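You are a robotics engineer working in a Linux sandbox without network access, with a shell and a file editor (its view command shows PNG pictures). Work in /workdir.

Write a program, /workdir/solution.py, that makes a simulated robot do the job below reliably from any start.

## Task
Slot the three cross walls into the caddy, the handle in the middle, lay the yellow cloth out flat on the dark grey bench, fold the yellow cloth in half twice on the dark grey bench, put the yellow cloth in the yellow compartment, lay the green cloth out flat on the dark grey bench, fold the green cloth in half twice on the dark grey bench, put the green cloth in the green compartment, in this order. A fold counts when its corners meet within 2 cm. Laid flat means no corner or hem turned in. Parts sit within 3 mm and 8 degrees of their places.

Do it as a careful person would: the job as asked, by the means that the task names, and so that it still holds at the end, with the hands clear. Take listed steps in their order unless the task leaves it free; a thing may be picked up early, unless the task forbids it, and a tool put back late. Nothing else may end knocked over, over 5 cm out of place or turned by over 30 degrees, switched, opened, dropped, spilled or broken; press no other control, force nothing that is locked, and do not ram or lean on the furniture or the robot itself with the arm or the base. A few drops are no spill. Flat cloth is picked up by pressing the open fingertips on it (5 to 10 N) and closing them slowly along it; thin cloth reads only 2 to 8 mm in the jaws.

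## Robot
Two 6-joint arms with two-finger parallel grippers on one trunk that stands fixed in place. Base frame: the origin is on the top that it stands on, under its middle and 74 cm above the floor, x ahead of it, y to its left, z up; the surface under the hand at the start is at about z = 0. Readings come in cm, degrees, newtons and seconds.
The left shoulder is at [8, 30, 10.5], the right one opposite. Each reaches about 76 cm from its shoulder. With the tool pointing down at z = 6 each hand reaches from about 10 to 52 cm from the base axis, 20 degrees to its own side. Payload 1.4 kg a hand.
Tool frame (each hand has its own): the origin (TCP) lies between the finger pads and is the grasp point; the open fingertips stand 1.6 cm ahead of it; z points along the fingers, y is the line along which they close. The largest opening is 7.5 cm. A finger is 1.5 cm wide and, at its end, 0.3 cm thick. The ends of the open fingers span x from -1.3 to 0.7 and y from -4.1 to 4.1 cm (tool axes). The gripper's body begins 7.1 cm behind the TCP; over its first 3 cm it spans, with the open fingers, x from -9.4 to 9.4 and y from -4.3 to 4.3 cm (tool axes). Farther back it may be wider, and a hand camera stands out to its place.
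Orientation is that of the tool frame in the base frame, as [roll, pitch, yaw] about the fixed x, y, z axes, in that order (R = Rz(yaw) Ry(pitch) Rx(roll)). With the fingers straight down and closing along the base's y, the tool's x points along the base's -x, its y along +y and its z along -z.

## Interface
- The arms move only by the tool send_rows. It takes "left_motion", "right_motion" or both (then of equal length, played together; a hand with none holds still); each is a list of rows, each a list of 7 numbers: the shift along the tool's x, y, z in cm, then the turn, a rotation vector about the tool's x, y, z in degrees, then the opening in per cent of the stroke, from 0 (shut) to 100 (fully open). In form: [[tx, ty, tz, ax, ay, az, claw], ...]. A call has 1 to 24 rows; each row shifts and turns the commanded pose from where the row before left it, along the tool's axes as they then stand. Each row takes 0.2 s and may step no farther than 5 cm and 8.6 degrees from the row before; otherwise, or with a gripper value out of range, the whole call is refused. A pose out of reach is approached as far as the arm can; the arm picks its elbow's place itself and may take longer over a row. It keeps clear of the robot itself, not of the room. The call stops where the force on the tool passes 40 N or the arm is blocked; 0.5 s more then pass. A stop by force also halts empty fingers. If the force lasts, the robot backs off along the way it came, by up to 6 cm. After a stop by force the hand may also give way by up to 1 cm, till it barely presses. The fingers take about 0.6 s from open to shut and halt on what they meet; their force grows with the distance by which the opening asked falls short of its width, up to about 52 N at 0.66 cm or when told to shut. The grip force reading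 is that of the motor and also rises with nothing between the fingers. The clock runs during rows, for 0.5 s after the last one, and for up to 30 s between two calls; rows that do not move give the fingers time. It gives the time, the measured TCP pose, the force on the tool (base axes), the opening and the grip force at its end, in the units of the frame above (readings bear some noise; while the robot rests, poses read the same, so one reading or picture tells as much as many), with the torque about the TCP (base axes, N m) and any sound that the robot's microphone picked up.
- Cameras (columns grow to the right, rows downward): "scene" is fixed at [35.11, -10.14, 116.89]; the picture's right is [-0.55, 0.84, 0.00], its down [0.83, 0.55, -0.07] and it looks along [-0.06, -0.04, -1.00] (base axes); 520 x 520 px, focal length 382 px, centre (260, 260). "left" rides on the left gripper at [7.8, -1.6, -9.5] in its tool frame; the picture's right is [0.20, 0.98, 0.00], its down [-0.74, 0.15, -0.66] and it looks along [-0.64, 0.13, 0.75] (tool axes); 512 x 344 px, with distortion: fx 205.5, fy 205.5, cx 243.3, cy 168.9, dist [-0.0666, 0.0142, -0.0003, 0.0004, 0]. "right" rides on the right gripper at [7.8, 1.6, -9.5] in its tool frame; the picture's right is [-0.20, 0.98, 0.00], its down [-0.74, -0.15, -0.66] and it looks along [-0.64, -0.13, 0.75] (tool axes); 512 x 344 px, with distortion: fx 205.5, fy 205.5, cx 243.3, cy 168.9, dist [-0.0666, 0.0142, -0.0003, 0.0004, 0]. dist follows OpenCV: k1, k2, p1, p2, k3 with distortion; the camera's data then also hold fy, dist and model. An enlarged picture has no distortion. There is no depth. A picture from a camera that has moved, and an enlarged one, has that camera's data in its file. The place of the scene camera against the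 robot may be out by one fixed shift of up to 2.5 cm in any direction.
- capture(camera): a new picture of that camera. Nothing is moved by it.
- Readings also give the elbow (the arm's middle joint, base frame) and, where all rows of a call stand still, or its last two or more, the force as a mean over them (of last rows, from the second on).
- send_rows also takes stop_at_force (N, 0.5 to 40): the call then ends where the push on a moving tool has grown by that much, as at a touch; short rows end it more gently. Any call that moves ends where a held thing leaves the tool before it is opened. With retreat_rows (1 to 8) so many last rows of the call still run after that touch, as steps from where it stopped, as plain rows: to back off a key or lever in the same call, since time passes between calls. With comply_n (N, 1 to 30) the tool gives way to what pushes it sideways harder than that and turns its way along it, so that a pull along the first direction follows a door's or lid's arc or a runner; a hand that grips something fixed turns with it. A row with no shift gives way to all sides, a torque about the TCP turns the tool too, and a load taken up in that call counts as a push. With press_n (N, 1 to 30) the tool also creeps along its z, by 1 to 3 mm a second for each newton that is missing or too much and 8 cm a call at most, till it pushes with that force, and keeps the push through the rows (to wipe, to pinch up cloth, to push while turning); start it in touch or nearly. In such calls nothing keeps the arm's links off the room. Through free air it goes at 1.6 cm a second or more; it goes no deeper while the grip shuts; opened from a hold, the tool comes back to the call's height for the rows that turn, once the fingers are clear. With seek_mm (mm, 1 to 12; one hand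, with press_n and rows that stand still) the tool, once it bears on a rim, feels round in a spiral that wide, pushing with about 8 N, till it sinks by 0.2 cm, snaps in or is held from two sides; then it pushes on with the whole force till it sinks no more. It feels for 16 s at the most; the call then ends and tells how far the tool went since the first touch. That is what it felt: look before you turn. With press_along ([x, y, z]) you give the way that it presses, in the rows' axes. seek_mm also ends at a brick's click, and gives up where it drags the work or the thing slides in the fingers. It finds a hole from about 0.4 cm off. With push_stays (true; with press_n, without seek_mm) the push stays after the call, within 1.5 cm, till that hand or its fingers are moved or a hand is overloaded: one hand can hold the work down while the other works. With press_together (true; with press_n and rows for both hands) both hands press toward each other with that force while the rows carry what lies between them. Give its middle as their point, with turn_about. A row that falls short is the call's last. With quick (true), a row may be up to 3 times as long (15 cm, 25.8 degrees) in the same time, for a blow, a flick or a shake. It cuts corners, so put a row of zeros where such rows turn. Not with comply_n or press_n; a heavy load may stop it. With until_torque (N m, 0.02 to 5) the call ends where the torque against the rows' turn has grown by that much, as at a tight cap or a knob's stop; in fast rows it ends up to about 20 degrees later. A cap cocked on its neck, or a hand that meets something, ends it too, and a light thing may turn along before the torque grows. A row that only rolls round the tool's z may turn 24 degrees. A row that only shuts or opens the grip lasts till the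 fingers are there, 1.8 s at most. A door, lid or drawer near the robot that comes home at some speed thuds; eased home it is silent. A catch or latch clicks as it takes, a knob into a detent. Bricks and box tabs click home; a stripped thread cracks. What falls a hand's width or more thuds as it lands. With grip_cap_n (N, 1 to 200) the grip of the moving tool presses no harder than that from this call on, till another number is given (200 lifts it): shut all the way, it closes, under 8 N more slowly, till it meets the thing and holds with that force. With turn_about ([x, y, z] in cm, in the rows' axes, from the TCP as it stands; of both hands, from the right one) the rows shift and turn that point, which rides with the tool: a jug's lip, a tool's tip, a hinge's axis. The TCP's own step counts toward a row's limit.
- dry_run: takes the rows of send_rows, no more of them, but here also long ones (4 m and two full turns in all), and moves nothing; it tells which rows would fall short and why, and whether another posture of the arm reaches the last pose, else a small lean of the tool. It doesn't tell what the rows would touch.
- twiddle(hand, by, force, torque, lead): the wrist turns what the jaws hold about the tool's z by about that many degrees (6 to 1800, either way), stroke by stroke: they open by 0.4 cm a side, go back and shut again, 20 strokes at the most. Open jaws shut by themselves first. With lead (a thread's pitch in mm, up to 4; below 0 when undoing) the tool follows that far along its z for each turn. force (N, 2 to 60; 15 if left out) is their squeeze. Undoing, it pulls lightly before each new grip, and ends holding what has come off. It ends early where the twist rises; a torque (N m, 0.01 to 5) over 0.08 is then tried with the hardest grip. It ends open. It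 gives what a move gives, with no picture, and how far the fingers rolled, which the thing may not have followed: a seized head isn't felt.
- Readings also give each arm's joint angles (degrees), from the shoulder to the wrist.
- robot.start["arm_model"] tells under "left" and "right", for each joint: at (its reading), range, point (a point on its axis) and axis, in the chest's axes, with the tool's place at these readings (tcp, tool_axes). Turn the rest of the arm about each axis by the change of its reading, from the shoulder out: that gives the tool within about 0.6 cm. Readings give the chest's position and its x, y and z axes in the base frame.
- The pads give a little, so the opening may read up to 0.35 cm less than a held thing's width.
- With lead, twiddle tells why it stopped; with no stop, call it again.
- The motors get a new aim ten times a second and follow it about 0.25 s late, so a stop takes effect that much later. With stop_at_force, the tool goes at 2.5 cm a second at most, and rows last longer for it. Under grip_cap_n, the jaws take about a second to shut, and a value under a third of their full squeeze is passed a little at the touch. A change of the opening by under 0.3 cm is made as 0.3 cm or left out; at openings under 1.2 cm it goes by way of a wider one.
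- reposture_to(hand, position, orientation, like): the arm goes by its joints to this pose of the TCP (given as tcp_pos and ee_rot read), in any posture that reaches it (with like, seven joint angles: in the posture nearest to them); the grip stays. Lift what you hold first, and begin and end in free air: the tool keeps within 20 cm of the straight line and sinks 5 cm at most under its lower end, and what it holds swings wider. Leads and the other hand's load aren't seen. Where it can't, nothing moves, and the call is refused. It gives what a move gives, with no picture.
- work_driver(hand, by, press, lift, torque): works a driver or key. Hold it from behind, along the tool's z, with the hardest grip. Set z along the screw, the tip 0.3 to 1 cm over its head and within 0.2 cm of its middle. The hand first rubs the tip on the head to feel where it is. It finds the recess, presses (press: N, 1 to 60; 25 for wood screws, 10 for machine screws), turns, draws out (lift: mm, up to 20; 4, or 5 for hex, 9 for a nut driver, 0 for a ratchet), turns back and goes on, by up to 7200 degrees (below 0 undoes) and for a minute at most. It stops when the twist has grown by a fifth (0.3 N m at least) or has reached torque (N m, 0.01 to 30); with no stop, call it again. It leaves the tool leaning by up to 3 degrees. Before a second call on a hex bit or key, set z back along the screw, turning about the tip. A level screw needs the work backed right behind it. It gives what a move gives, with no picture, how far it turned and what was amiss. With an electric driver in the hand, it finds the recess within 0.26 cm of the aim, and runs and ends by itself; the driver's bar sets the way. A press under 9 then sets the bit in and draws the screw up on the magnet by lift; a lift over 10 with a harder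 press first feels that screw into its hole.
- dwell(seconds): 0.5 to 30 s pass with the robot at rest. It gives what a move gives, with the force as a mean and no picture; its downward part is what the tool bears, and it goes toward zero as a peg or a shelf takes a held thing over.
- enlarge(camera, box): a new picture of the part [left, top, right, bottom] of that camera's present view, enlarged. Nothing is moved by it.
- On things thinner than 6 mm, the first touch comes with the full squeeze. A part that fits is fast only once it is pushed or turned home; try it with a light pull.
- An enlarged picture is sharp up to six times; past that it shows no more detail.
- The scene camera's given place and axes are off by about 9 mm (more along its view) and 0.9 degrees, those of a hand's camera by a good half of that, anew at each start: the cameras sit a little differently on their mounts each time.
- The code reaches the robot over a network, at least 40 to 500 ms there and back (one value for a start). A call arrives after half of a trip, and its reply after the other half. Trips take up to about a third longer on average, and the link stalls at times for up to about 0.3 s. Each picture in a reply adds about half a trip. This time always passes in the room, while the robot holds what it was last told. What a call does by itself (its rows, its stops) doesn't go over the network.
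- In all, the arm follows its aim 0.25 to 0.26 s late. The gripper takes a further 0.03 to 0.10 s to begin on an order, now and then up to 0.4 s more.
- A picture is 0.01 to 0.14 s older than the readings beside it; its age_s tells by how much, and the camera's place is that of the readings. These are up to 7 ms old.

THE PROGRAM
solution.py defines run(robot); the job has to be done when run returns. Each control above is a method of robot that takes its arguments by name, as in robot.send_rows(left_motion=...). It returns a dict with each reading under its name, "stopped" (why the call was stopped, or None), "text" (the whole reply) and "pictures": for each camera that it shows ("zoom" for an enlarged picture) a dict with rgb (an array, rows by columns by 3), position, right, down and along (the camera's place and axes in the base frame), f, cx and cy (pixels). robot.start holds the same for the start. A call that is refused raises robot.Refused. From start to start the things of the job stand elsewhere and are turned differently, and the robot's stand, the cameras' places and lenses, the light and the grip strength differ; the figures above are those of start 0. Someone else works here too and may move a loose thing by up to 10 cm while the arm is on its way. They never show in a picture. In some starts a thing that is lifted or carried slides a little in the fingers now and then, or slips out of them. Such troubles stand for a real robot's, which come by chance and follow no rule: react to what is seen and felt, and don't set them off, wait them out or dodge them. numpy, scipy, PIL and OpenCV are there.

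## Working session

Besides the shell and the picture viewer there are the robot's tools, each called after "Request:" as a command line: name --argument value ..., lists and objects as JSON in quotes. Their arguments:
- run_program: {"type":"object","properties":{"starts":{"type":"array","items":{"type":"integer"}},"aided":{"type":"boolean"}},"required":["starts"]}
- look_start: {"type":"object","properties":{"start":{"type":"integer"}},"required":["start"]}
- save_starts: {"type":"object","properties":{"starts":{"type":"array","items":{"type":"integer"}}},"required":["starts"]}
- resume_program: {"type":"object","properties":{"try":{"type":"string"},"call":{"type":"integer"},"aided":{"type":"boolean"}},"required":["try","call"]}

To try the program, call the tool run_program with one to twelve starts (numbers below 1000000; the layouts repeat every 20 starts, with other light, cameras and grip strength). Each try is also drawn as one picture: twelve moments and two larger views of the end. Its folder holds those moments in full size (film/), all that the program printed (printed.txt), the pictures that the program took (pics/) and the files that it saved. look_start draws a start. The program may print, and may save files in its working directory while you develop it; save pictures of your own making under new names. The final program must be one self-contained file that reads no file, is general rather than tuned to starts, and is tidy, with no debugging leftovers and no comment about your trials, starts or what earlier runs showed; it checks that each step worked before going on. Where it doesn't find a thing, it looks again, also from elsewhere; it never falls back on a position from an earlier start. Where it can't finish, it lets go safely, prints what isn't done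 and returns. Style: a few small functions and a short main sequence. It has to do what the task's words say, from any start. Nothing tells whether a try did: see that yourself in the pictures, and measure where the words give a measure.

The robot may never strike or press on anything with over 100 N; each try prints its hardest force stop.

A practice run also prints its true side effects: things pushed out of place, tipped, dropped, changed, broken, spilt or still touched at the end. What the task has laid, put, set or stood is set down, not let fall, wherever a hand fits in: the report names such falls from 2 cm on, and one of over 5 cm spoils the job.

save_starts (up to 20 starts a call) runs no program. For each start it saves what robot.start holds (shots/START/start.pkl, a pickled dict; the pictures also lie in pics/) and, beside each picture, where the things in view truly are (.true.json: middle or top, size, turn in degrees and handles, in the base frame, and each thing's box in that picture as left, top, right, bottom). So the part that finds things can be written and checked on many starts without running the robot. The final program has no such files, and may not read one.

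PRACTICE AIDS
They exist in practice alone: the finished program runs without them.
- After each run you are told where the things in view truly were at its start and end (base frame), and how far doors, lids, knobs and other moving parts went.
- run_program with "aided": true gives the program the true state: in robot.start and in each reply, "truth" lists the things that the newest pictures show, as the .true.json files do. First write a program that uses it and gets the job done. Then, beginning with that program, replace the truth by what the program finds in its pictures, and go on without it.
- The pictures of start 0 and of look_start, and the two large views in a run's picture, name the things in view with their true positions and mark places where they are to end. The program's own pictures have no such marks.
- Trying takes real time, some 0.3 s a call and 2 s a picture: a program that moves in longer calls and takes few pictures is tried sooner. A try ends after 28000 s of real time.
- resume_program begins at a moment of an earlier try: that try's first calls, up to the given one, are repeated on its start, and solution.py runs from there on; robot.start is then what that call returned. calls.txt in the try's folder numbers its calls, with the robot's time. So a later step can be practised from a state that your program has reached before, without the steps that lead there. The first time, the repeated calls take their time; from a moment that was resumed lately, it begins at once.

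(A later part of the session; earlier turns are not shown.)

```bash
cd /workdir && cat src/a_head.py src/b_arm.py src/c_view.py
```

```text
"""Slot the cross walls into the caddy, then fold both cloths twice and put each in its compartment.

Lengths are in cm and angles in degrees, in the robot's base frame.
"""
import contextlib
import copy
import itertools

import cv2
import numpy as np
from scipy import ndimage, optimize
from scipy.spatial.transform import Rotation

X, Y, UP = np.eye(3)


class Trouble(Exception):
    """A step that cannot be done or did not work."""


class Stopped(Trouble):
    """A move that the robot cut short."""


class Lost(Trouble):
    """A thing that is not where it was thought to be."""


class Slipped(Stopped):
    """A held thing left the fingers."""


def unit(v):
    return np.asarray(v, float) / max(np.linalg.norm(v), 1e-9)


def heading(deg):
    return np.array([np.cos(np.radians(deg)), np.sin(np.radians(deg)), 0.])


def bearing(v):
    return np.degrees(np.arctan2(v[1], v[0]))


def wrap(deg, period=360):
    return (deg + period / 2) % period - period / 2


def at(p, z=0.):
    return np.array([p[0], p[1], z], float)


def dist(p, q):
    return float(np.hypot(p[0] - q[0], p[1] - q[1]))


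def turn(vector):
    return Rotation.from_rotvec(vector, degrees=True).as_matrix()


def turn_of(matrix):
    return Rotation.from_matrix(matrix).as_rotvec(degrees=True)


def tool(yaw, lean=0.):
    """Tool axes with the fingers leaning by `lean` toward `yaw`, the camera behind them."""
    c, s = np.cos(np.radians(lean)), np.sin(np.radians(lean))
    ahead = heading(yaw)
    return np.column_stack([-c * ahead - s * UP, np.cross(UP, ahead), s * ahead - c * UP])


ORIGIN = np.zeros(3), np.eye(3)


def carried(pose, start, end):
    """Where a pose (point, axes) gets to when it rides along from pose `start` to pose `end`."""
    twist = end[1] @ start[1].T
    return end[0] + twist @ (pose[0] - start[0]), twist @ pose[1]


def raised(pose, by):
    return pose[0] + by * UP, pose[1]


class Placed:
    """Something with an `origin` and `axes`."""

    @property
    def pose(self):
        return self.origin, self.axes

    def placed(self, origin, axes):
        other = copy.copy(self)
        other.origin, other.axes = np.array(origin, float), axes
        return other

    def carried(self, start, end):
        return self.placed(*carried(self.pose, start, end))


# ---------------------------------------------------------------- arms

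LINKS = np.array([26.4, 25.22, 7.4])
SHOULDER, HAND, HAND_OFFSET, TIP, STROKE, ELBOW_BEND = 2., 16.63, 4.4, 1.6, 7.5, 13.77
JOINT_LOW = np.array([-145, -88, ELBOW_BEND, -88, -88, -118])
JOINT_HIGH = np.array([145, 118, 175, 88, 88, 118])
GIVE = np.array([.41, .41, .41, 3.3, 3.3, 3.3])  # degrees that a joint yields to 1 N cm per degree
SAG = np.array([[0, 0, 0], [.13, .08, .03], [0, .06, .02], [0, 0, .25], [0, 0, 0], [0, 0, 0]])


def link_angles(q):
    return np.radians([q[1], q[1] + q[2] - ELBOW_BEND, q[1] + q[2] + q[3]])


def forward(base, q):
    """The fingertip point and tool axes at these joint angles."""
    angles = link_angles(q)
    wrist = base + (SHOULDER + LINKS @ np.sin(angles)) * heading(q[0]) + LINKS @ np.cos(angles) * UP
    axes = turn(q[0] * UP) @ Rotation.from_euler('YXZ', [q[1] + q[2] + q[3], -q[4], q[5]], degrees=True).as_matrix()
    return wrist + axes @ [HAND_OFFSET, 0, HAND + TIP], axes


def inverse(base, tip, axes):
    """The joint angles for a pose; a point too far away gives a straight elbow."""
    upper, fore, link = LINKS
    z, wrist = axes[:, 2], tip - axes @ [HAND_OFFSET, 0, HAND + TIP] - base
    out = unit(at(wrist))
    pitch = np.arctan2(z @ out, z[2]) % (2 * np.pi)
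    a, b = wrist @ out - SHOULDER - link * np.sin(pitch), wrist[2] - link * np.cos(pitch)
    elbow = np.arccos(np.clip((a * a + b * b - upper ** 2 - fore ** 2) / (2 * upper * fore), -1, 1))
    shoulder = np.arctan2(a, b) - np.arctan2(fore * np.sin(elbow), upper + fore * np.cos(elbow))
    x = np.cos(pitch) * out - np.sin(pitch) * UP
    q = np.degrees([np.arctan2(out[1], out[0]), shoulder, elbow, pitch - shoulder - elbow,
                    np.arcsin(z[1] * out[0] - z[0] * out[1]), np.arctan2(-axes[:, 1] @ x, axes[:, 0] @ x)])
    return q + [0, 0, ELBOW_BEND, -ELBOW_BEND, 0, 0]


def trailing(q, side):
    """How far each joint stays behind its command: by its load, and by its friction in the way it turns."""
    reach = LINKS @ np.sin(link_angles(q))
    return (np.array([.12 * side, -.13 - .006 * reach, -.04, 0, .007 * q[4], .14 * side]),
            np.array([.33, .1 + .029 * reach, .92, .95, .95, .82]))


class Arm:
    """One arm. A pose is (fingertip point, tool axes) as it truly is, once `error` has been measured."""

    def __init__(self, robot, name):
        self.robot, self.name, self.reply = robot, name, robot.start
        self.side = 1 if name == 'left' else -1
        self.base = np.array([6., 30. * self.side, 10.5])
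        self.error = np.zeros(15)  # joint offsets, shift of the base, shift and turn of the camera
        self.opening, self.push = self.width, 0.  # push: the force with which it is to bear down
        self.eye = View(robot.start['pictures'][name]).carried(self.reading, ORIGIN)
        self.anchor()

    def read(self, what):
        return np.array(self.reply[f'{self.name}_{what}'])

    @property
    def width(self):
        return float(self.read('gripper_width'))

    @property
    def reading(self):
        axes = Rotation.from_euler('xyz', self.read('ee_rot'), degrees=True).as_matrix()
        return self.read('tcp_pos') + TIP * axes[:, 2], axes

    @property
    def pose(self):
        return self.true(self.reading)

    def true(self, reading):
        q = inverse(self.base, *reading)
        return forward(self.base + self.error[6:9], q + self.error[:6] + SAG @ np.sin(link_angles(q)))

    def joints(self, tip, axes):
        """What the joints read at a true pose."""
        q = inverse(self.base + self.error[6:9], tip, axes)
        return q - self.error[:6] - SAG @ np.sin(link_angles(q))

    def margin(self, tip, axes):
        """Degrees left to the nearest joint limit."""
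        q = self.joints(tip, axes)
        return min((q - JOINT_LOW).min(), (JOINT_HIGH - q).min(), q[2] - ELBOW_BEND - 10)

    def anchor(self):
        """Make the commanded pose a known one: the present pose."""
        tip, axes = self.command = self.reading
        self.aim, self.lead, self.push = self.pose, np.zeros(6), 0.
        try:
            self.reply = self.robot.reposture_to(
                hand=self.name, position=(tip - TIP * axes[:, 2]).tolist(),
                orientation=Rotation.from_matrix(axes).as_euler('xyz', degrees=True).tolist())
        except self.robot.Refused:
            pass

    def attitude(self, tip, axes):
        """The tool's lean outward, lean sideways and roll, as seen from the arm's base."""
        local = turn([0, -180, 0]) @ turn(-bearing(tip - self.base) * UP) @ axes
        return Rotation.from_matrix(local).as_euler('YXZ', degrees=True) * [-1, 1, 1]

    def reaching(self, tip, attitude):
        """The pose with this attitude, leant farther out and rolled back where the joints need it."""
        out, side, roll = attitude
        while out < 80:
            axes = turn(bearing(tip - self.base) * UP) @ Rotation.from_euler(
                'YXZ', [180 - out, side, roll], degrees=True).as_matrix()
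            q = self.joints(tip, axes)
            if abs(q[5]) > JOINT_HIGH[5] - 2 and abs(roll) > 1:
                roll -= np.sign(roll)
            elif q[3] > JOINT_HIGH[3] - 2 or q[2] < ELBOW_BEND + 12:
                out += .5
            elif self.margin(tip, axes) > 1.9:
                return tip, axes
            else:
                break
        raise Trouble(f'the {self.name} hand cannot reach {tip.round(1)}')

    def between(self, start, end, count):
        """Poses and openings along the straight line between two stops."""
        a, b = self.attitude(*start[:2]), self.attitude(*end[:2])
        return [(*self.reaching(start[0] + t * (end[0] - start[0]), a + t * (b - a)), start[2] + t * (end[2] - start[2]))
                for t in np.arange(1, count + 1) / count]

    def row(self, q):
        """The row that takes the commanded pose to these joint readings."""
        (p, a), (r, b) = self.command, forward(self.base, np.clip(q, JOINT_LOW + .5, JOINT_HIGH - .5))
        self.command = r, b
        shift = a.T @ (r - TIP * b[:, 2] - p + TIP * a[:, 2])
        return [*shift.tolist(), *turn_of(a.T @ b).tolist(), float(np.clip(100 * self.opening / STROKE, 0, 100))]

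    def rows(self, poses):
        """Rows through the poses; each joint is led by its dead band in the way it turns."""
        rows, last = [], self.joints(*self.aim)
        for tip, axes, self.opening in poses:
            q = self.joints(tip, axes)
            load, band = trailing(q, self.side)
            self.lead = self.lead + np.clip(np.clip(self.lead + 8 * (q - last), -band, band) - self.lead, -1, 1)
            rise = np.array([forward(self.base, q + step)[0][2] - forward(self.base, q - step)[0][2] for step in np.eye(6) / 2])
            rows.append(self.row(q + load + self.lead - self.push * GIVE * rise))
            last, self.aim = q, (tip, axes)
        return rows

    def move(self, *stops, **how):
        drive({self: stops}, **how)

    def route(self, tip, axes, height, opening=None):
        """Stops that lead up to `height`, round the arm's base and down to the pose."""
        start = self.aim[0]
        ends = np.array([[dist(p, self.base), bearing(p - self.base), *self.attitude(p, a)]
                         for p, a in (self.aim, (tip, axes))])
        stops = [(at(start, max(start[2], height)),)]
        for t in np.linspace(0, 1, max(4, int(np.ptp(ends[:, 1]) / 20)))[1:]:
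            radius, angle, *attitude = ends[0] + t * (ends[1] - ends[0])
            z = max(height, start[2] + t * (tip[2] - start[2]))
            stops.append((*self.reaching(at(self.base + radius * heading(angle), z), attitude), opening))
        return stops + [(tip, axes)]


def send(rows, **options):
    """Play rows for one arm or both; a stop leaves the commanded pose unknown, so it is set anew."""
    arms = list(rows)
    for i in range(0, len(rows[arms[0]]), 24):
        reply = arms[0].robot.send_rows(**{a.name + '_motion': rows[a][i:i + 24] for a in arms}, **options)
        for arm in arms:
            arm.reply = reply
        if reply['stopped'] or 'out of reach' in reply['text']:
            for arm in arms:
                arm.opening = rows[arm][i][6] * STROKE / 100
                arm.anchor()
            why = str(reply['stopped'] or 'a pose was out of reach')
            raise (Slipped if 'left the tool' in why else Stopped)(why)


def drive(plans, step=3.4, spin=6., grip=2.5, **options):
    """Move arms together through stops (tip, axes, opening); None keeps what was before."""
    paths = {arm: [(*arm.aim, arm.opening)] for arm in plans}
    for stops in itertools.zip_longest(*plans.values(), fillvalue=()):
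        ends = {arm: tuple(old if new is None else new for old, new in zip(paths[arm][-1], (*stop, None, None, None)))
                for arm, stop in zip(plans, stops)}
        count = 1
        while True:
            legs = {arm: arm.between(paths[arm][-1], ends[arm], count) for arm in plans}
            need = max(max(np.linalg.norm(b[0] - a[0]) / step, np.linalg.norm(turn_of(a[1].T @ b[1])) / spin,
                           abs(b[2] - a[2]) / grip)
                       for arm in plans for a, b in zip(paths[arm][-1:] + legs[arm], legs[arm]))
            if need <= 1.001 or count > 150:
                break
            count = int(np.ceil(count * need - .001))
        for arm in plans:
            paths[arm] += legs[arm]
    send({arm: arm.rows(paths[arm][1:]) for arm in plans}, **options)


def settle(*arms, within=.15, tries=3):
    """Work the arms, in free air, up to the poses they were aimed at."""
    for _ in range(tries):
        rows = {}
        for arm in arms:
            off, twist = arm.aim[0] - arm.pose[0], turn_of(arm.aim[1] @ arm.pose[1].T)
            if np.linalg.norm(off) < within and np.linalg.norm(twist) < 4 * within:
                continue
            goal, now, start = arm.joints(*arm.aim), arm.joints(*arm.pose), inverse(arm.base, *arm.command)
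            load, band = trailing(goal, arm.side)
            lag, way = start - now - load, np.sign(goal - now)
            arm.lead = np.where(abs(goal - now) > .12, way * np.clip(way * lag, band, 2.2 * band), .5 * lag)
            rows[arm] = [arm.row(start + t * (goal + load + arm.lead - start)) for t in (.5, 1, 1)]
        if not rows:
            return
        send(rows)


# ---------------------------------------------------------------- cameras


class View(Placed):
    """A picture and its camera."""

    def __init__(self, picture):
        self.rgb = np.ascontiguousarray(picture['rgb'], np.uint8)
        self.origin = np.array(picture['position'], float)
        self.axes = Rotation.from_matrix(np.column_stack([picture[k] for k in ('right', 'down', 'along')])).as_matrix()
        self.focal = np.array([picture['f'], picture.get('fy', picture['f'])], float)
        self.centre = np.array([picture['cx'], picture['cy']], float) - .5
        self.lens = np.array(picture.get('dist', np.zeros(5)), float)
        self.size = np.array(self.rgb.shape[1::-1])

    def bend(self, q):
        """Lens distortion of normalised picture points."""
        k1, k2, p1, p2, k3 = self.lens
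        x, y = q[..., 0], q[..., 1]
        r = np.minimum(x * x + y * y, 4)
        return np.stack([x * k + 2 * p1 * x * y + p2 * (r + 2 * x * x), y * k + p1 * (r + 2 * y * y) + 2 * p2 * x * y], -1)

    def pixels(self, points):
        local = (np.asarray(points) - self.origin) @ self.axes
        return self.centre + self.focal * self.bend(local[..., :2] / np.maximum(local[..., 2:], 1e-3))

    def rays(self, pixels):
        goal = q = (np.asarray(pixels) - self.centre) / self.focal
        for _ in range(12):
            q = q + goal - self.bend(q)
        return np.concatenate([q, np.ones_like(q[..., :1])], -1) @ self.axes.T

    def ground(self, pixels, z=0.):
        rays = self.rays(pixels)
        return self.origin + rays * (z - self.origin[2]) / rays[..., 2:]

    def holds(self, pixels, border=1):
        return ((pixels >= border) & (pixels <= self.size - 1 - border)).all(-1)

    def sample(self, points, image=None):
        """The colours (or the values of `image`) seen at a two-dimensional array of points."""
        pixels = np.clip(self.pixels(points), -9, 9999).astype(np.float32)
        return cv2.remap(self.rgb if image is None else image, pixels[..., 0], pixels[..., 1], cv2.INTER_LINEAR)


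def true_eye(arm):
    """The hand's camera as it truly sits on the tool."""
    return arm.eye.carried(ORIGIN, (arm.error[9:12], turn(arm.error[12:])))


def reading_of(arm, view):
    """What the arm read when its camera took this picture."""
    return carried(ORIGIN, arm.eye.pose, view.pose)


def mounted(arm, view):
    """A hand camera's picture, with the camera where it truly was."""
    return view.placed(*true_eye(arm).carried(ORIGIN, arm.true(reading_of(arm, view))).pose)


def capture(robot, camera):
    return View(robot.capture(camera=camera)['pictures'][camera])


def enlarge(robot, camera, view, points):
    """A new picture of the part of `view` that holds the points."""
    pixels = view.pixels(points).reshape(-1, 2)
    half = np.clip((np.ptp(pixels, axis=0) / view.size).max() / 2, 1 / 12, 1 / 2) * view.size
    middle = np.clip((pixels.min(0) + pixels.max(0)) / 2, half, view.size - half)
    box = [int(round(v)) for v in (*(middle - half), *(middle + half))]
    return View(robot.enlarge(camera=camera, box=box)['pictures']['zoom'])


def look(arm, points=None):
    """A new picture from the hand, enlarged round the points."""
    if points is None:
        return mounted(arm, capture(arm.robot, arm.name))
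    eye = true_eye(arm).carried(ORIGIN, arm.pose)
    return enlarge(arm.robot, arm.name, eye, points).carried(arm.eye.carried(ORIGIN, arm.reading).pose, eye.pose)


def viewpoint(arm, points, merit, leans=(10, 25, 40), clear=0.):
    """A pose on the arm's own side from which its camera shows the points, along a line of sight of high `merit`."""
    middle, found = points.mean(0), []
    for radius, angle, height in itertools.product(range(20, 51, 5), range(-110, 111, 10), (11, 18)):
        tip = at(arm.base + radius * heading(angle), height)
        if tip[1] * arm.side < 11 or dist(tip, (0, 0)) < 22 or min(dist(tip, p) for p in points) < clear:
            continue
        for lean, skew in itertools.product(leans, (-50, -25, 0, 25, 50)):
            pose = tip, tool(bearing(middle - tip) + skew, lean)
            view = arm.eye.carried(ORIGIN, pose)
            pixels, way = view.pixels(points), middle - view.origin
            shown = view.holds(pixels, 10) & (pixels[:, 1] < np.clip(abs(pixels[:, 0] - view.centre[0]) + 90, 125, 230))
            if dist(view.origin, arm.base) > 13:
                found.append((shown.mean() + merit(unit(way)) - np.linalg.norm(way) / 100, len(found), pose))
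    return next(pose for _, _, pose in sorted(found, reverse=True) if arm.margin(*pose) > 6)
```

```bash
cd /workdir && cat src/d_fit.py src/e_calibrate.py src/f_cell.py
```

```text
# ---------------------------------------------------------------- finding the plywood parts

BENCH, WOOD, LIT_WOOD, CUT, YELLOW, GREEN, HIDDEN = range(7)
COLOURS = np.array([[120, 117, 125], [140, 110, 55], [220, 180, 105], [62, 44, 38], [220, 178, 50], [85, 145, 85], [0, 0, 0.]])
CONTRAST = np.array([[.25, .25, .25], [1, -1, 0], [.5, .5, -1]]).T
PITCH = 18.8
SEEN = .17  # the share of its edges that a picture must show of a thing


class Body(Placed):
    """A thing made of boxes (x, y and z range, and what its x, y and z faces show)."""

    def __init__(self, boxes):
        self.boxes, (self.origin, self.axes) = boxes, ORIGIN
        spans = np.sort(np.array([box[:3] for box in boxes], float))
        self.low, self.high, self.faces = spans[..., 0], spans[..., 1], np.array([box[3] for box in boxes])

    def point(self, *local):
        return self.origin + self.axes @ np.array(local, float)

    def corners(self):
        return np.array([self.point(*p) for p in itertools.product(*zip(self.low.min(0), self.high.max(0)))])

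    def gap(self, point):
        local = (point - self.origin) @ self.axes
        return np.linalg.norm(local - np.clip(local, self.low, self.high), axis=1).min()

    def cast(self, origin, rays):
        """How far each ray goes to this body, and what it meets there."""
        start, rays = (origin - self.origin) @ self.axes, (rays @ self.axes)[:, None] + 1e-9
        a, b = (self.low - start) / rays, (self.high - start) / rays
        near = np.minimum(a, b)
        depth = np.where((near.max(-1) < np.maximum(a, b).min(-1)) & (near.max(-1) > 0), near.max(-1), np.inf)
        box, each = depth.argmin(1), np.arange(len(depth))
        return depth[each, box], self.faces[box, near[each, box].argmax(-1)]

    def edges(self, step):
        """Points along all box edges, and the edges' directions."""
        points, ways = [], []
        for low, high in zip(self.low, self.high):
            for k in range(3):
                count = int(round((high[k] - low[k]) / step))
                spans = [(low[i], high[i]) if high[i] - low[i] > .05 else (high[i],) for i in range(3)]
                spans[k] = low[k] + (np.arange(count) + .5) / max(count, 1) * (high[k] - low[k])
                grid = np.stack(np.meshgrid(*spans), -1).reshape(-1, 3)
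                points.append(grid)
                ways.append(np.tile(np.eye(3)[k], (len(grid), 1)))
        return self.origin + np.concatenate(points) @ self.axes.T, np.concatenate(ways) @ self.axes.T


UPRIGHT = (CUT, WOOD, CUT)
CADDY = Body([((-20.2, 20.2), (-9.2, 9.2), (0, .5), (CUT, WOOD, LIT_WOOD)),
              ((.35, 18.5), (-9.1, 9.1), (.5, .52), (YELLOW,) * 3), ((-18.5, -.35), (-9.1, 9.1), (.5, .52), (GREEN,) * 3)]
             + [(x, (side * 9.2, side * 9.7), z, UPRIGHT) for side in (-1, 1)
                for x, z in [((-20.2, 20.2), (0, 1.5))] + [((end * a, end * b), (1.5, 4)) for end in (-1, 1)
                                                           for a, b in ((.3, PITCH - .3), (PITCH + .3, 20.2))]])
END_WALL = Body([((-9.1, 9.1), (-.25, .25), (0, 1), UPRIGHT), ((-10.1, 10.1), (-.25, .25), (1, 3.5), UPRIGHT)])
HANDLE_WALL = Body(END_WALL.boxes + [((-3.45, 3.45), (-.25, .25), (5.3, 6.2), (HIDDEN, WOOD, CUT)),
                                     ((-4.2, 4.2), (-.25, .25), (3.5, 4.4), (HIDDEN, WOOD, CUT))]
                   + [((side * 2.6, side * 3.7), (-.25, .25), (4.4, 5.3), (HIDDEN, WOOD, HIDDEN)) for side in (-1, 1)])
REST = Body([((-5.6, 5.6), (-4.3, 4.3), (0, .5), (CUT, CUT, WOOD))]
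            + [((side * 4, side * 5.6), (-4.3, 4.3), (.5, 1.5), (WOOD, WOOD, WOOD)) for side in (-1, 1)])
PLACES = {-3.2: END_WALL, 0: HANDLE_WALL, 3.2: END_WALL}


def rest_with(places):
    """The rest with walls standing at these places across it."""
    return Body(REST.boxes + [(x, np.add(y, place), np.add(z, .5), faces)
                              for place in places for x, y, z, faces in PLACES[place].boxes])


def hand_of(arm):
    """The gripper, as something that hides what is behind it."""
    half = arm.width / 2
    return Body([((back, .9), (side * (half - .1), side * (half + thick)), z, (HIDDEN,) * 3) for side in (-1, 1)
                 for back, thick, z in ((-1.5, .9, (-2, .2)), (-2.2, 1.5, (-4.5, -2)), (-4, 2.6, (-9, -4.5)))]
                + [((-4.5, 1.5), (-5.5, 5.5), (-20, -8.5), (HIDDEN,) * 3)]).placed(*arm.pose)


def outline(view, body, others, step):
    """The edge points of `body` that show: points, pixels, normals in the picture and the change of colour there."""
    points, ways = body.edges(step)
    pixels = view.pixels(points)
    along = view.pixels(points + .05 * ways) - pixels
    normals = along[:, ::-1] * [1, -1] / (np.linalg.norm(along, axis=1, keepdims=True) + 1e-9)
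    depth = (points - view.origin) @ view.axes[:, 2]
    keep = view.holds(pixels, 3) & (depth > 2)
    points, pixels, normals, depth = points[keep], pixels[keep], normals[keep], depth[keep]
    seen, near = [], []
    for side in (-.3, .3):
        rays = view.rays(pixels + side * normals)
        ranges, faces = np.array([b.cast(view.origin, rays) for b in (body, *others)]).transpose(1, 0, 2)
        near.append(ranges.min(0))
        seen.append(np.where(np.isinf(near[-1]), BENCH, faces[ranges.argmin(0), np.arange(len(rays))]).astype(int))
    keep = (seen[0] != seen[1]) & (np.maximum(*seen) < HIDDEN) & (abs(np.minimum(*near) - depth) < .25)
    before, after = COLOURS[seen[0][keep]], COLOURS[seen[1][keep]]
    change = (after - before) @ CONTRAST / (before + after).mean(1, keepdims=True) * 2
    return points[keep], pixels[keep], normals[keep], change


def edge_strength(view, pixels, normals, change, offsets, blur):
    """How well the picture shows each expected edge at each offset along its normal."""
    image = view.rgb.astype(np.float32)
    spots = (pixels[:, None] + offsets[:, None] * normals[:, None]).astype(np.float32)
    profiles = cv2.remap(cv2.GaussianBlur(image, (0, 0), .5), spots[..., 0], spots[..., 1], cv2.INTER_CUBIC,
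                         borderMode=cv2.BORDER_REPLICATE)
    spacing = offsets[1] - offsets[0]
    light = ndimage.gaussian_filter1d(profiles.mean(-1), 6 * blur / spacing, axis=1) + 10
    slope = ndimage.gaussian_filter1d(profiles, blur / spacing, axis=1, order=1) @ CONTRAST / (light[..., None] * spacing)
    size = np.linalg.norm(change, axis=1)
    match = np.einsum('nlk,nk->nl', slope, change / size[:, None])
    match -= .5 * np.sqrt(np.maximum((slope ** 2).sum(-1) - match ** 2, 0))
    return np.tanh(np.maximum(match, 0) * 2.5 * (blur + 1) / size[:, None])


def freedoms(pivot, shifts=(), turns=()):
    """Ways in which a body may be off, one usual error each: rows of (turn in radians, shift of the base's origin)."""
    return np.array([np.r_[0, 0, 0, shift] for shift in shifts]
                    + [np.r_[np.radians(t), np.cross(pivot, np.radians(t))] for t in turns])


def fit(view, body, ways, others=(), step=.6):
    """Move `body` in the given ways till its edges lie on those in the picture; gives it and the share found."""
    rng, amounts, spread = np.random.default_rng(0), np.zeros(len(ways)), np.eye(len(ways))
    for blur in (5, 2.5, 1.2, .8, .8):
        points, pixels, normals, change = outline(view, body, others, step * (2 if blur > 2 else 1))
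        if len(points) < 12:
            return body, 0.
        motion = np.cross(ways[:, None, :3], points) + ways[:, None, 3:]
        slopes = ((view.pixels(points + .01 * motion) - pixels) * normals).sum(-1) / .01
        offsets = np.arange(-24, 24.1) * blur / 2
        strength, each = edge_strength(view, pixels, normals, change, offsets, blur), np.arange(len(points))
        move = np.zeros(len(ways))
        if blur > 1:
            wide = ndimage.gaussian_filter1d(strength, 1.5, axis=1)
            wide[:, [0, -1]] = 0
            spread = np.linalg.inv(np.eye(len(ways)) / 2 + slopes @ slopes.T / len(points) / (6 * blur) ** 2)
            for _ in range(10):
                tries = rng.multivariate_normal(move, spread, 500)
                score = wide[each, np.clip(np.rint(tries @ slopes * 2 / blur) + 24, 0, 48).astype(int)].mean(1)
                elite = tries[np.argsort(-score + .003 * ((tries + amounts) ** 2).sum(1))[:40]]
                move, spread = elite.mean(0), .8 * np.cov(elite.T) + .2 * spread
        for width in (2 * blur, 1.3 * blur, blur):
            pull = strength ** 3 * np.exp(-.5 * ((offsets - (move @ slopes)[:, None]) / (2 * width)) ** 2)
            peak = np.clip(pull.argmax(1), 3, 45)[:, None] + np.arange(-3, 4)
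            mass = strength[each[:, None], peak] ** 4 + 1e-12
            found = (mass * offsets[peak]).sum(1) / mass.sum(1)
            weight = np.minimum(strength[each, peak[:, 3]] * 2, 1) ** 2 / (1 + ((found - move @ slopes) / width) ** 2) ** 2
            information = (slopes * weight) @ slopes.T / (2 * blur ** 2)
            move = np.linalg.solve(information + np.eye(len(ways)), (slopes * weight) @ found / (2 * blur ** 2) - amounts)
        amounts += move
        twist = move @ ways
        rotation, middle = Rotation.from_rotvec(twist[:3]).as_matrix(), points.mean(0)
        body = body.placed(middle + np.cross(twist[:3], middle) + twist[3:] + rotation @ (body.origin - middle),
                           rotation @ body.axes)
    return body, float(weight.mean())


def on_bench(body, shift, turn_by, rise=0., tilt=0.):
    """The ways in which a thing that stands on the bench may seem to be off."""
    return freedoms(body.origin, np.diag([shift, shift, rise]), np.diag([tilt, tilt, turn_by]))


def upright(body):
    return body.placed(at(body.origin), turn(bearing(body.axes[:, 0]) * UP))


def tints(view):
    """How yellow, how green and how brown each pixel is, from 0 to 1."""
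    r, g, b = cv2.GaussianBlur(view.rgb.astype(np.float32), (0, 0), .7).transpose(2, 0, 1)
    warm, green = (np.minimum(r, g) - b) / (np.maximum(r, g) + 20), (g - np.maximum(r, b)) / (g + 20)
    return {'yellow': np.clip((warm - .2) / .12, 0, 1) * (r > .92 * g) * (g > .68 * r),
            'green': np.clip((green - .06) / .08, 0, 1),
            'brown': np.clip(((r - b) / (r + 20) - .1) / .1, 0, 1) * (r > g)}


def ground_grid(low, high, cell, z=0.):
    x, y = np.meshgrid(np.arange(low[0], high[0], cell), np.arange(low[1], high[1], cell), indexing='ij')
    return np.stack([x, y, np.full_like(x, z)], -1)


def within(local, half_x, half_y, middle_x=0.):
    return 1. * (abs(local[..., 0] - middle_x) < half_x) * (abs(local[..., 1]) < half_y)


def best_match(grid, maps, pattern, reach, angles):
    """The place, turn and score at which `pattern` (a weight for each map, from a thing's own x and y) fits best."""
    cell = grid[1, 0, 0] - grid[0, 0, 0]
    reach = round(reach / cell) * cell
    around, found = ground_grid((-reach, -reach), (reach + cell / 2,) * 2, cell), []
    for angle in angles:
        weights = pattern(around @ turn(angle * UP))
        score = sum(cv2.filter2D(np.float32(m), -1, np.float32(w), borderType=cv2.BORDER_CONSTANT) for m, w in zip(maps, weights))
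        spot = np.unravel_index(score.argmax(), score.shape)
        found.append((score[spot] / np.maximum(weights, 0).sum(), angle, spot))
    score, angle, spot = max(found)
    return at(grid[spot]), angle, score


def spot_caddy(view):
    """The caddy's rough place, from its two coloured floors."""
    def pattern(local):
        ring = within(local, 25, 14.5) - within(local, 21.5, 11)
        return [within(local, 9, 9, side * PITCH / 2) - ring for side in (1, -1)]

    grid, tint = ground_grid((-15, -45), (65, 45), 1, .5), tints(view)
    place, angle, score = best_match(grid, [view.sample(grid, tint[c]) for c in ('yellow', 'green')], pattern, 29, range(0, 360, 6))
    return CADDY.placed(place, turn(angle * UP)) if score > .4 else None


def spot_rest(view, caddy, walls):
    """The rest, in which walls stand at these places, or None."""
    def pattern(local):
        def footprint(extra):
            return np.max([within(local, 5.6 + extra, 4.3 + extra)]
                          + [within(local - y * Y, 10.1 + extra, .7 + extra) for y in walls], 0)
        return [footprint(0) - .7 * (footprint(4) - footprint(1.5))]

    grid, tint = ground_grid((-15, -60), (60, 15), .5, 1.5), tints(view)
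    cloth = ndimage.binary_dilation(ndimage.binary_opening(view.sample(grid, tint['yellow']) > .5, np.ones((19, 19))), iterations=12)
    brown = view.sample(grid, tint['brown']) * ~cloth * (1 - within((grid - caddy.origin) @ caddy.axes, 21, 10.5))
    for _ in range(4):
        place, angle, _ = best_match(grid, [brown], pattern, 17, range(-90, 90, 5))
        rest = rest_with(walls).placed(place, turn(angle * UP))
        rest, share = fit(view, rest, on_bench(rest, 1, 5), [caddy])
        if share > SEEN:
            return rest
        brown *= np.linalg.norm(grid - place, axis=-1) > 9
    return None


# ---------------------------------------------------------------- measuring the robot's own errors

FINGER_ENDS = np.array([[.5, -3.95, 0], [.5, 3.95, 0]])
USUAL_ERROR = np.array([.3, .25, .3, 2.2, 2, 2.5, .8, .8, .25, .5, .35, .5, .35, .35, .35])


def finger_apex(image, guess):
    """The pixel of the dark fingertip that stands up near `guess` in a grey picture, or None."""
    scale, reach = 4, 30
    patch = cv2.warpAffine(image, np.c_[scale * np.eye(2), scale * (reach - guess)], (2 * scale * reach,) * 2, flags=cv2.INTER_CUBIC)
    patch = cv2.GaussianBlur(patch, (0, 0), 2)
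    dark, light = np.percentile(patch[-60:], 12), np.percentile(patch[:120], 30)
    for _ in range(2):
        labels, count = ndimage.label(patch < (dark + light) / 2)
        rows, columns = np.nonzero(labels == 1 + np.argmax(np.bincount(labels[-1], minlength=count + 2)[1:]))
        if len(rows) < 500 or rows.min() < 20 or light < 1.2 * dark:
            return None
        top, middle = rows.min(), int(columns[rows < rows.min() + 5].mean())
        light = np.median(patch[top - 16:top - 8, max(middle - 10, 0):middle + 10])
    apex = np.array([columns[rows < top + 5].mean(), top]) / scale + guess - reach
    return apex if dist(apex, guess) < 24 else None


def fingertips(arm, views):
    """The pixels of the open fingertips; blending the pictures evens out what lies behind them."""
    greys = np.float32([view.rgb.max(-1) for view in (arm.eye, *views)])
    found = [[apex for image in (greys.max(0), greys.mean(0), greys[0]) if (apex := finger_apex(image, guess)) is not None]
             for guess in arm.eye.pixels(FINGER_ENDS)]
    if not all(found):
        raise Lost(f'the {arm.name} camera does not show the fingertips')
    return np.array([np.median(apexes, axis=0) for apexes in found])


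class Sighting:
    """Where one hand picture shows the caddy."""

    def __init__(self, arm, view, caddy):
        self.arm, self.view, view = arm, view, mounted(arm, view)
        body, self.share = fit(view, caddy, freedoms(view.origin, 1.8 * np.eye(3), 3 * np.eye(3)), [hand_of(arm)])
        self.seen = carried(body.pose, view.pose, ORIGIN)

    def misfit(self, caddy):
        """How far the picture is from what the arm's errors and the caddy's place predict, in usual errors."""
        pose = self.arm.true(reading_of(self.arm, self.view))
        tip, axes = carried(pose, carried(self.seen, ORIGIN, mounted(self.arm, self.view).pose), caddy.pose)
        return np.r_[(tip - pose[0]) / .15, turn_of(axes @ pose[1].T) / .3] * (self.share > .25)


def solve_errors(arms, sightings, caddy):
    """Set the arms' errors to those that explain the sightings best; gives the caddy and each sighting's misfit."""
    tips = {arm: fingertips(arm, [s.view for s in sightings if s.arm is arm]) for arm in arms}

    def apply(x):
        for arm, error in zip(arms, x[3:].reshape(len(arms), -1)):
            arm.error = error * USUAL_ERROR
        return caddy.placed(caddy.origin + at(x), turn(x[2] * UP) @ caddy.axes)

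    def misfits(x):
        body = apply(x)
        off = np.concatenate([s.misfit(body) for s in sightings]
                             + [np.ravel(true_eye(arm).pixels(FINGER_ENDS) - tips[arm]) / .4 for arm in arms])
        return np.r_[off / (1 + (off / 2) ** 2) ** .25, x[:3] / 5, x[3:]]

    caddy = apply(optimize.least_squares(misfits, np.zeros(3 + 15 * len(arms)), ftol=1e-4).x)
    return caddy, [abs(s.misfit(caddy)).max() if s.share > .25 else np.inf for s in sightings]


class Cell:
    """The robot and what it knows of the things on the bench."""

    def __init__(self, robot):
        self.robot = robot
        self.arms = self.left, self.right = Arm(robot, 'left'), Arm(robot, 'right')
        self.scene = self.given = View(robot.start['pictures']['scene'])
        self.caddy = self.rest = self.watched = None  # watched: the caddy as the left camera sees it
        self.waiting, self.slotted = list(PLACES), []  # the walls in the rest and in the caddy

    def overhead(self, points=None):
        """A new picture from the scene camera, enlarged round the points."""
        view = capture(self.robot, 'scene') if points is None else enlarge(self.robot, 'scene', self.scene, points)
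        return view.carried(self.given.pose, self.scene.pose)

    def stand_aside(self, right=-65., left=-5., radius=25.):
        """Draw the hands in toward these bearings from their bases."""
        drive({arm: arm.route(*arm.reaching(at(arm.base + radius * heading(angle), 14), (5, 0, 0)), 13)
               for arm, angle in zip(self.arms, (left, right))})

    def slot(self, index):
        """The wall for a slot (-1, 0 or 1) at its place."""
        wall = END_WALL if index else HANDLE_WALL
        return wall.placed(self.caddy.point(index * PITCH, 0, .5), self.caddy.axes @ turn(90 * UP))

    def screens(self):
        """What may hide a thing from a camera."""
        return [hand_of(arm) for arm in self.arms] + [self.slot(index) for index in self.slotted]

    def locate(self, view, body, others=(), shift=1., turn_by=2.5):
        """The thing on the bench where this picture shows it."""
        found, share = fit(view, body, on_bench(body, shift, turn_by, .25, .4), [*self.screens(), *others])
        note(f'   locate share {share:.2f} moved {found.origin - body.origin} {turn_of(found.axes @ body.axes.T)}')  # dev
        keep(view, [found], self.screens() + list(others))  # dev
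        if share < SEEN:
            raise Lost('a part is not where it was')
        return found

    def search(self, what, spot):
        """What `spot` finds in a scene picture, with the arms out of the way here or there."""
        for right, left in ((-65, -5), (-100, 30), (10, -5)):
            self.stand_aside(right, left)
            found = spot(self.overhead())
            if found is not None:
                return found
        raise Trouble(f'{what} was not found')

    def find_caddy(self):
        rough = self.search('the caddy', spot_caddy)
        self.caddy = upright(self.locate(self.overhead(rough.corners()), rough, turn_by=4))

    def find_rest(self):
        self.rest = self.search('the wall rest', lambda view: spot_rest(view, self.caddy, self.waiting))


def survey(cell):
    """Measure, on the caddy, how far the arms and the cameras are off."""
    for attempt in range(3):
        rough = (attempt == 0 and spot_caddy(cell.scene)) or cell.search('the caddy', spot_caddy)
        rough, _ = fit(cell.overhead() if attempt else cell.scene, rough, on_bench(rough, 1.5, 3, 2, .6))
        seen, share = fit(cell.overhead(rough.corners()), rough, on_bench(rough, .4, 1, 1.5, .6))
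        sightings = []
        for toward, lean in ((115, 15), (80, 40), (40, 10)):
            drive({arm: arm.route(*viewpoint(arm, seen.edges(6)[0], lambda way: -abs(wrap(bearing(way) + arm.side * toward)) / 60,
                                             [lean]), 13) for arm in cell.arms})
            sightings += [Sighting(arm, capture(cell.robot, arm.name), upright(seen)) for arm in cell.arms]
        cell.caddy, misfits = solve_errors(cell.arms, sightings, upright(seen))
        note(f'survey share {share:.2f} {A(*[s.share for s in sightings])} misfits {A(*misfits)} caddy {cell.caddy.origin} {turn_of(cell.caddy.axes)[2]:.2f}')  # dev
        for arm in cell.arms:
            arm.aim = arm.pose
            note(f'   {arm.name} {arm.error}')  # dev
        if share > SEEN and sorted(misfits)[-2] < 4:
            cell.scene = cell.scene.carried(seen.pose, cell.caddy.pose)
            return
    raise Trouble('the cameras do not agree on the caddy')
```

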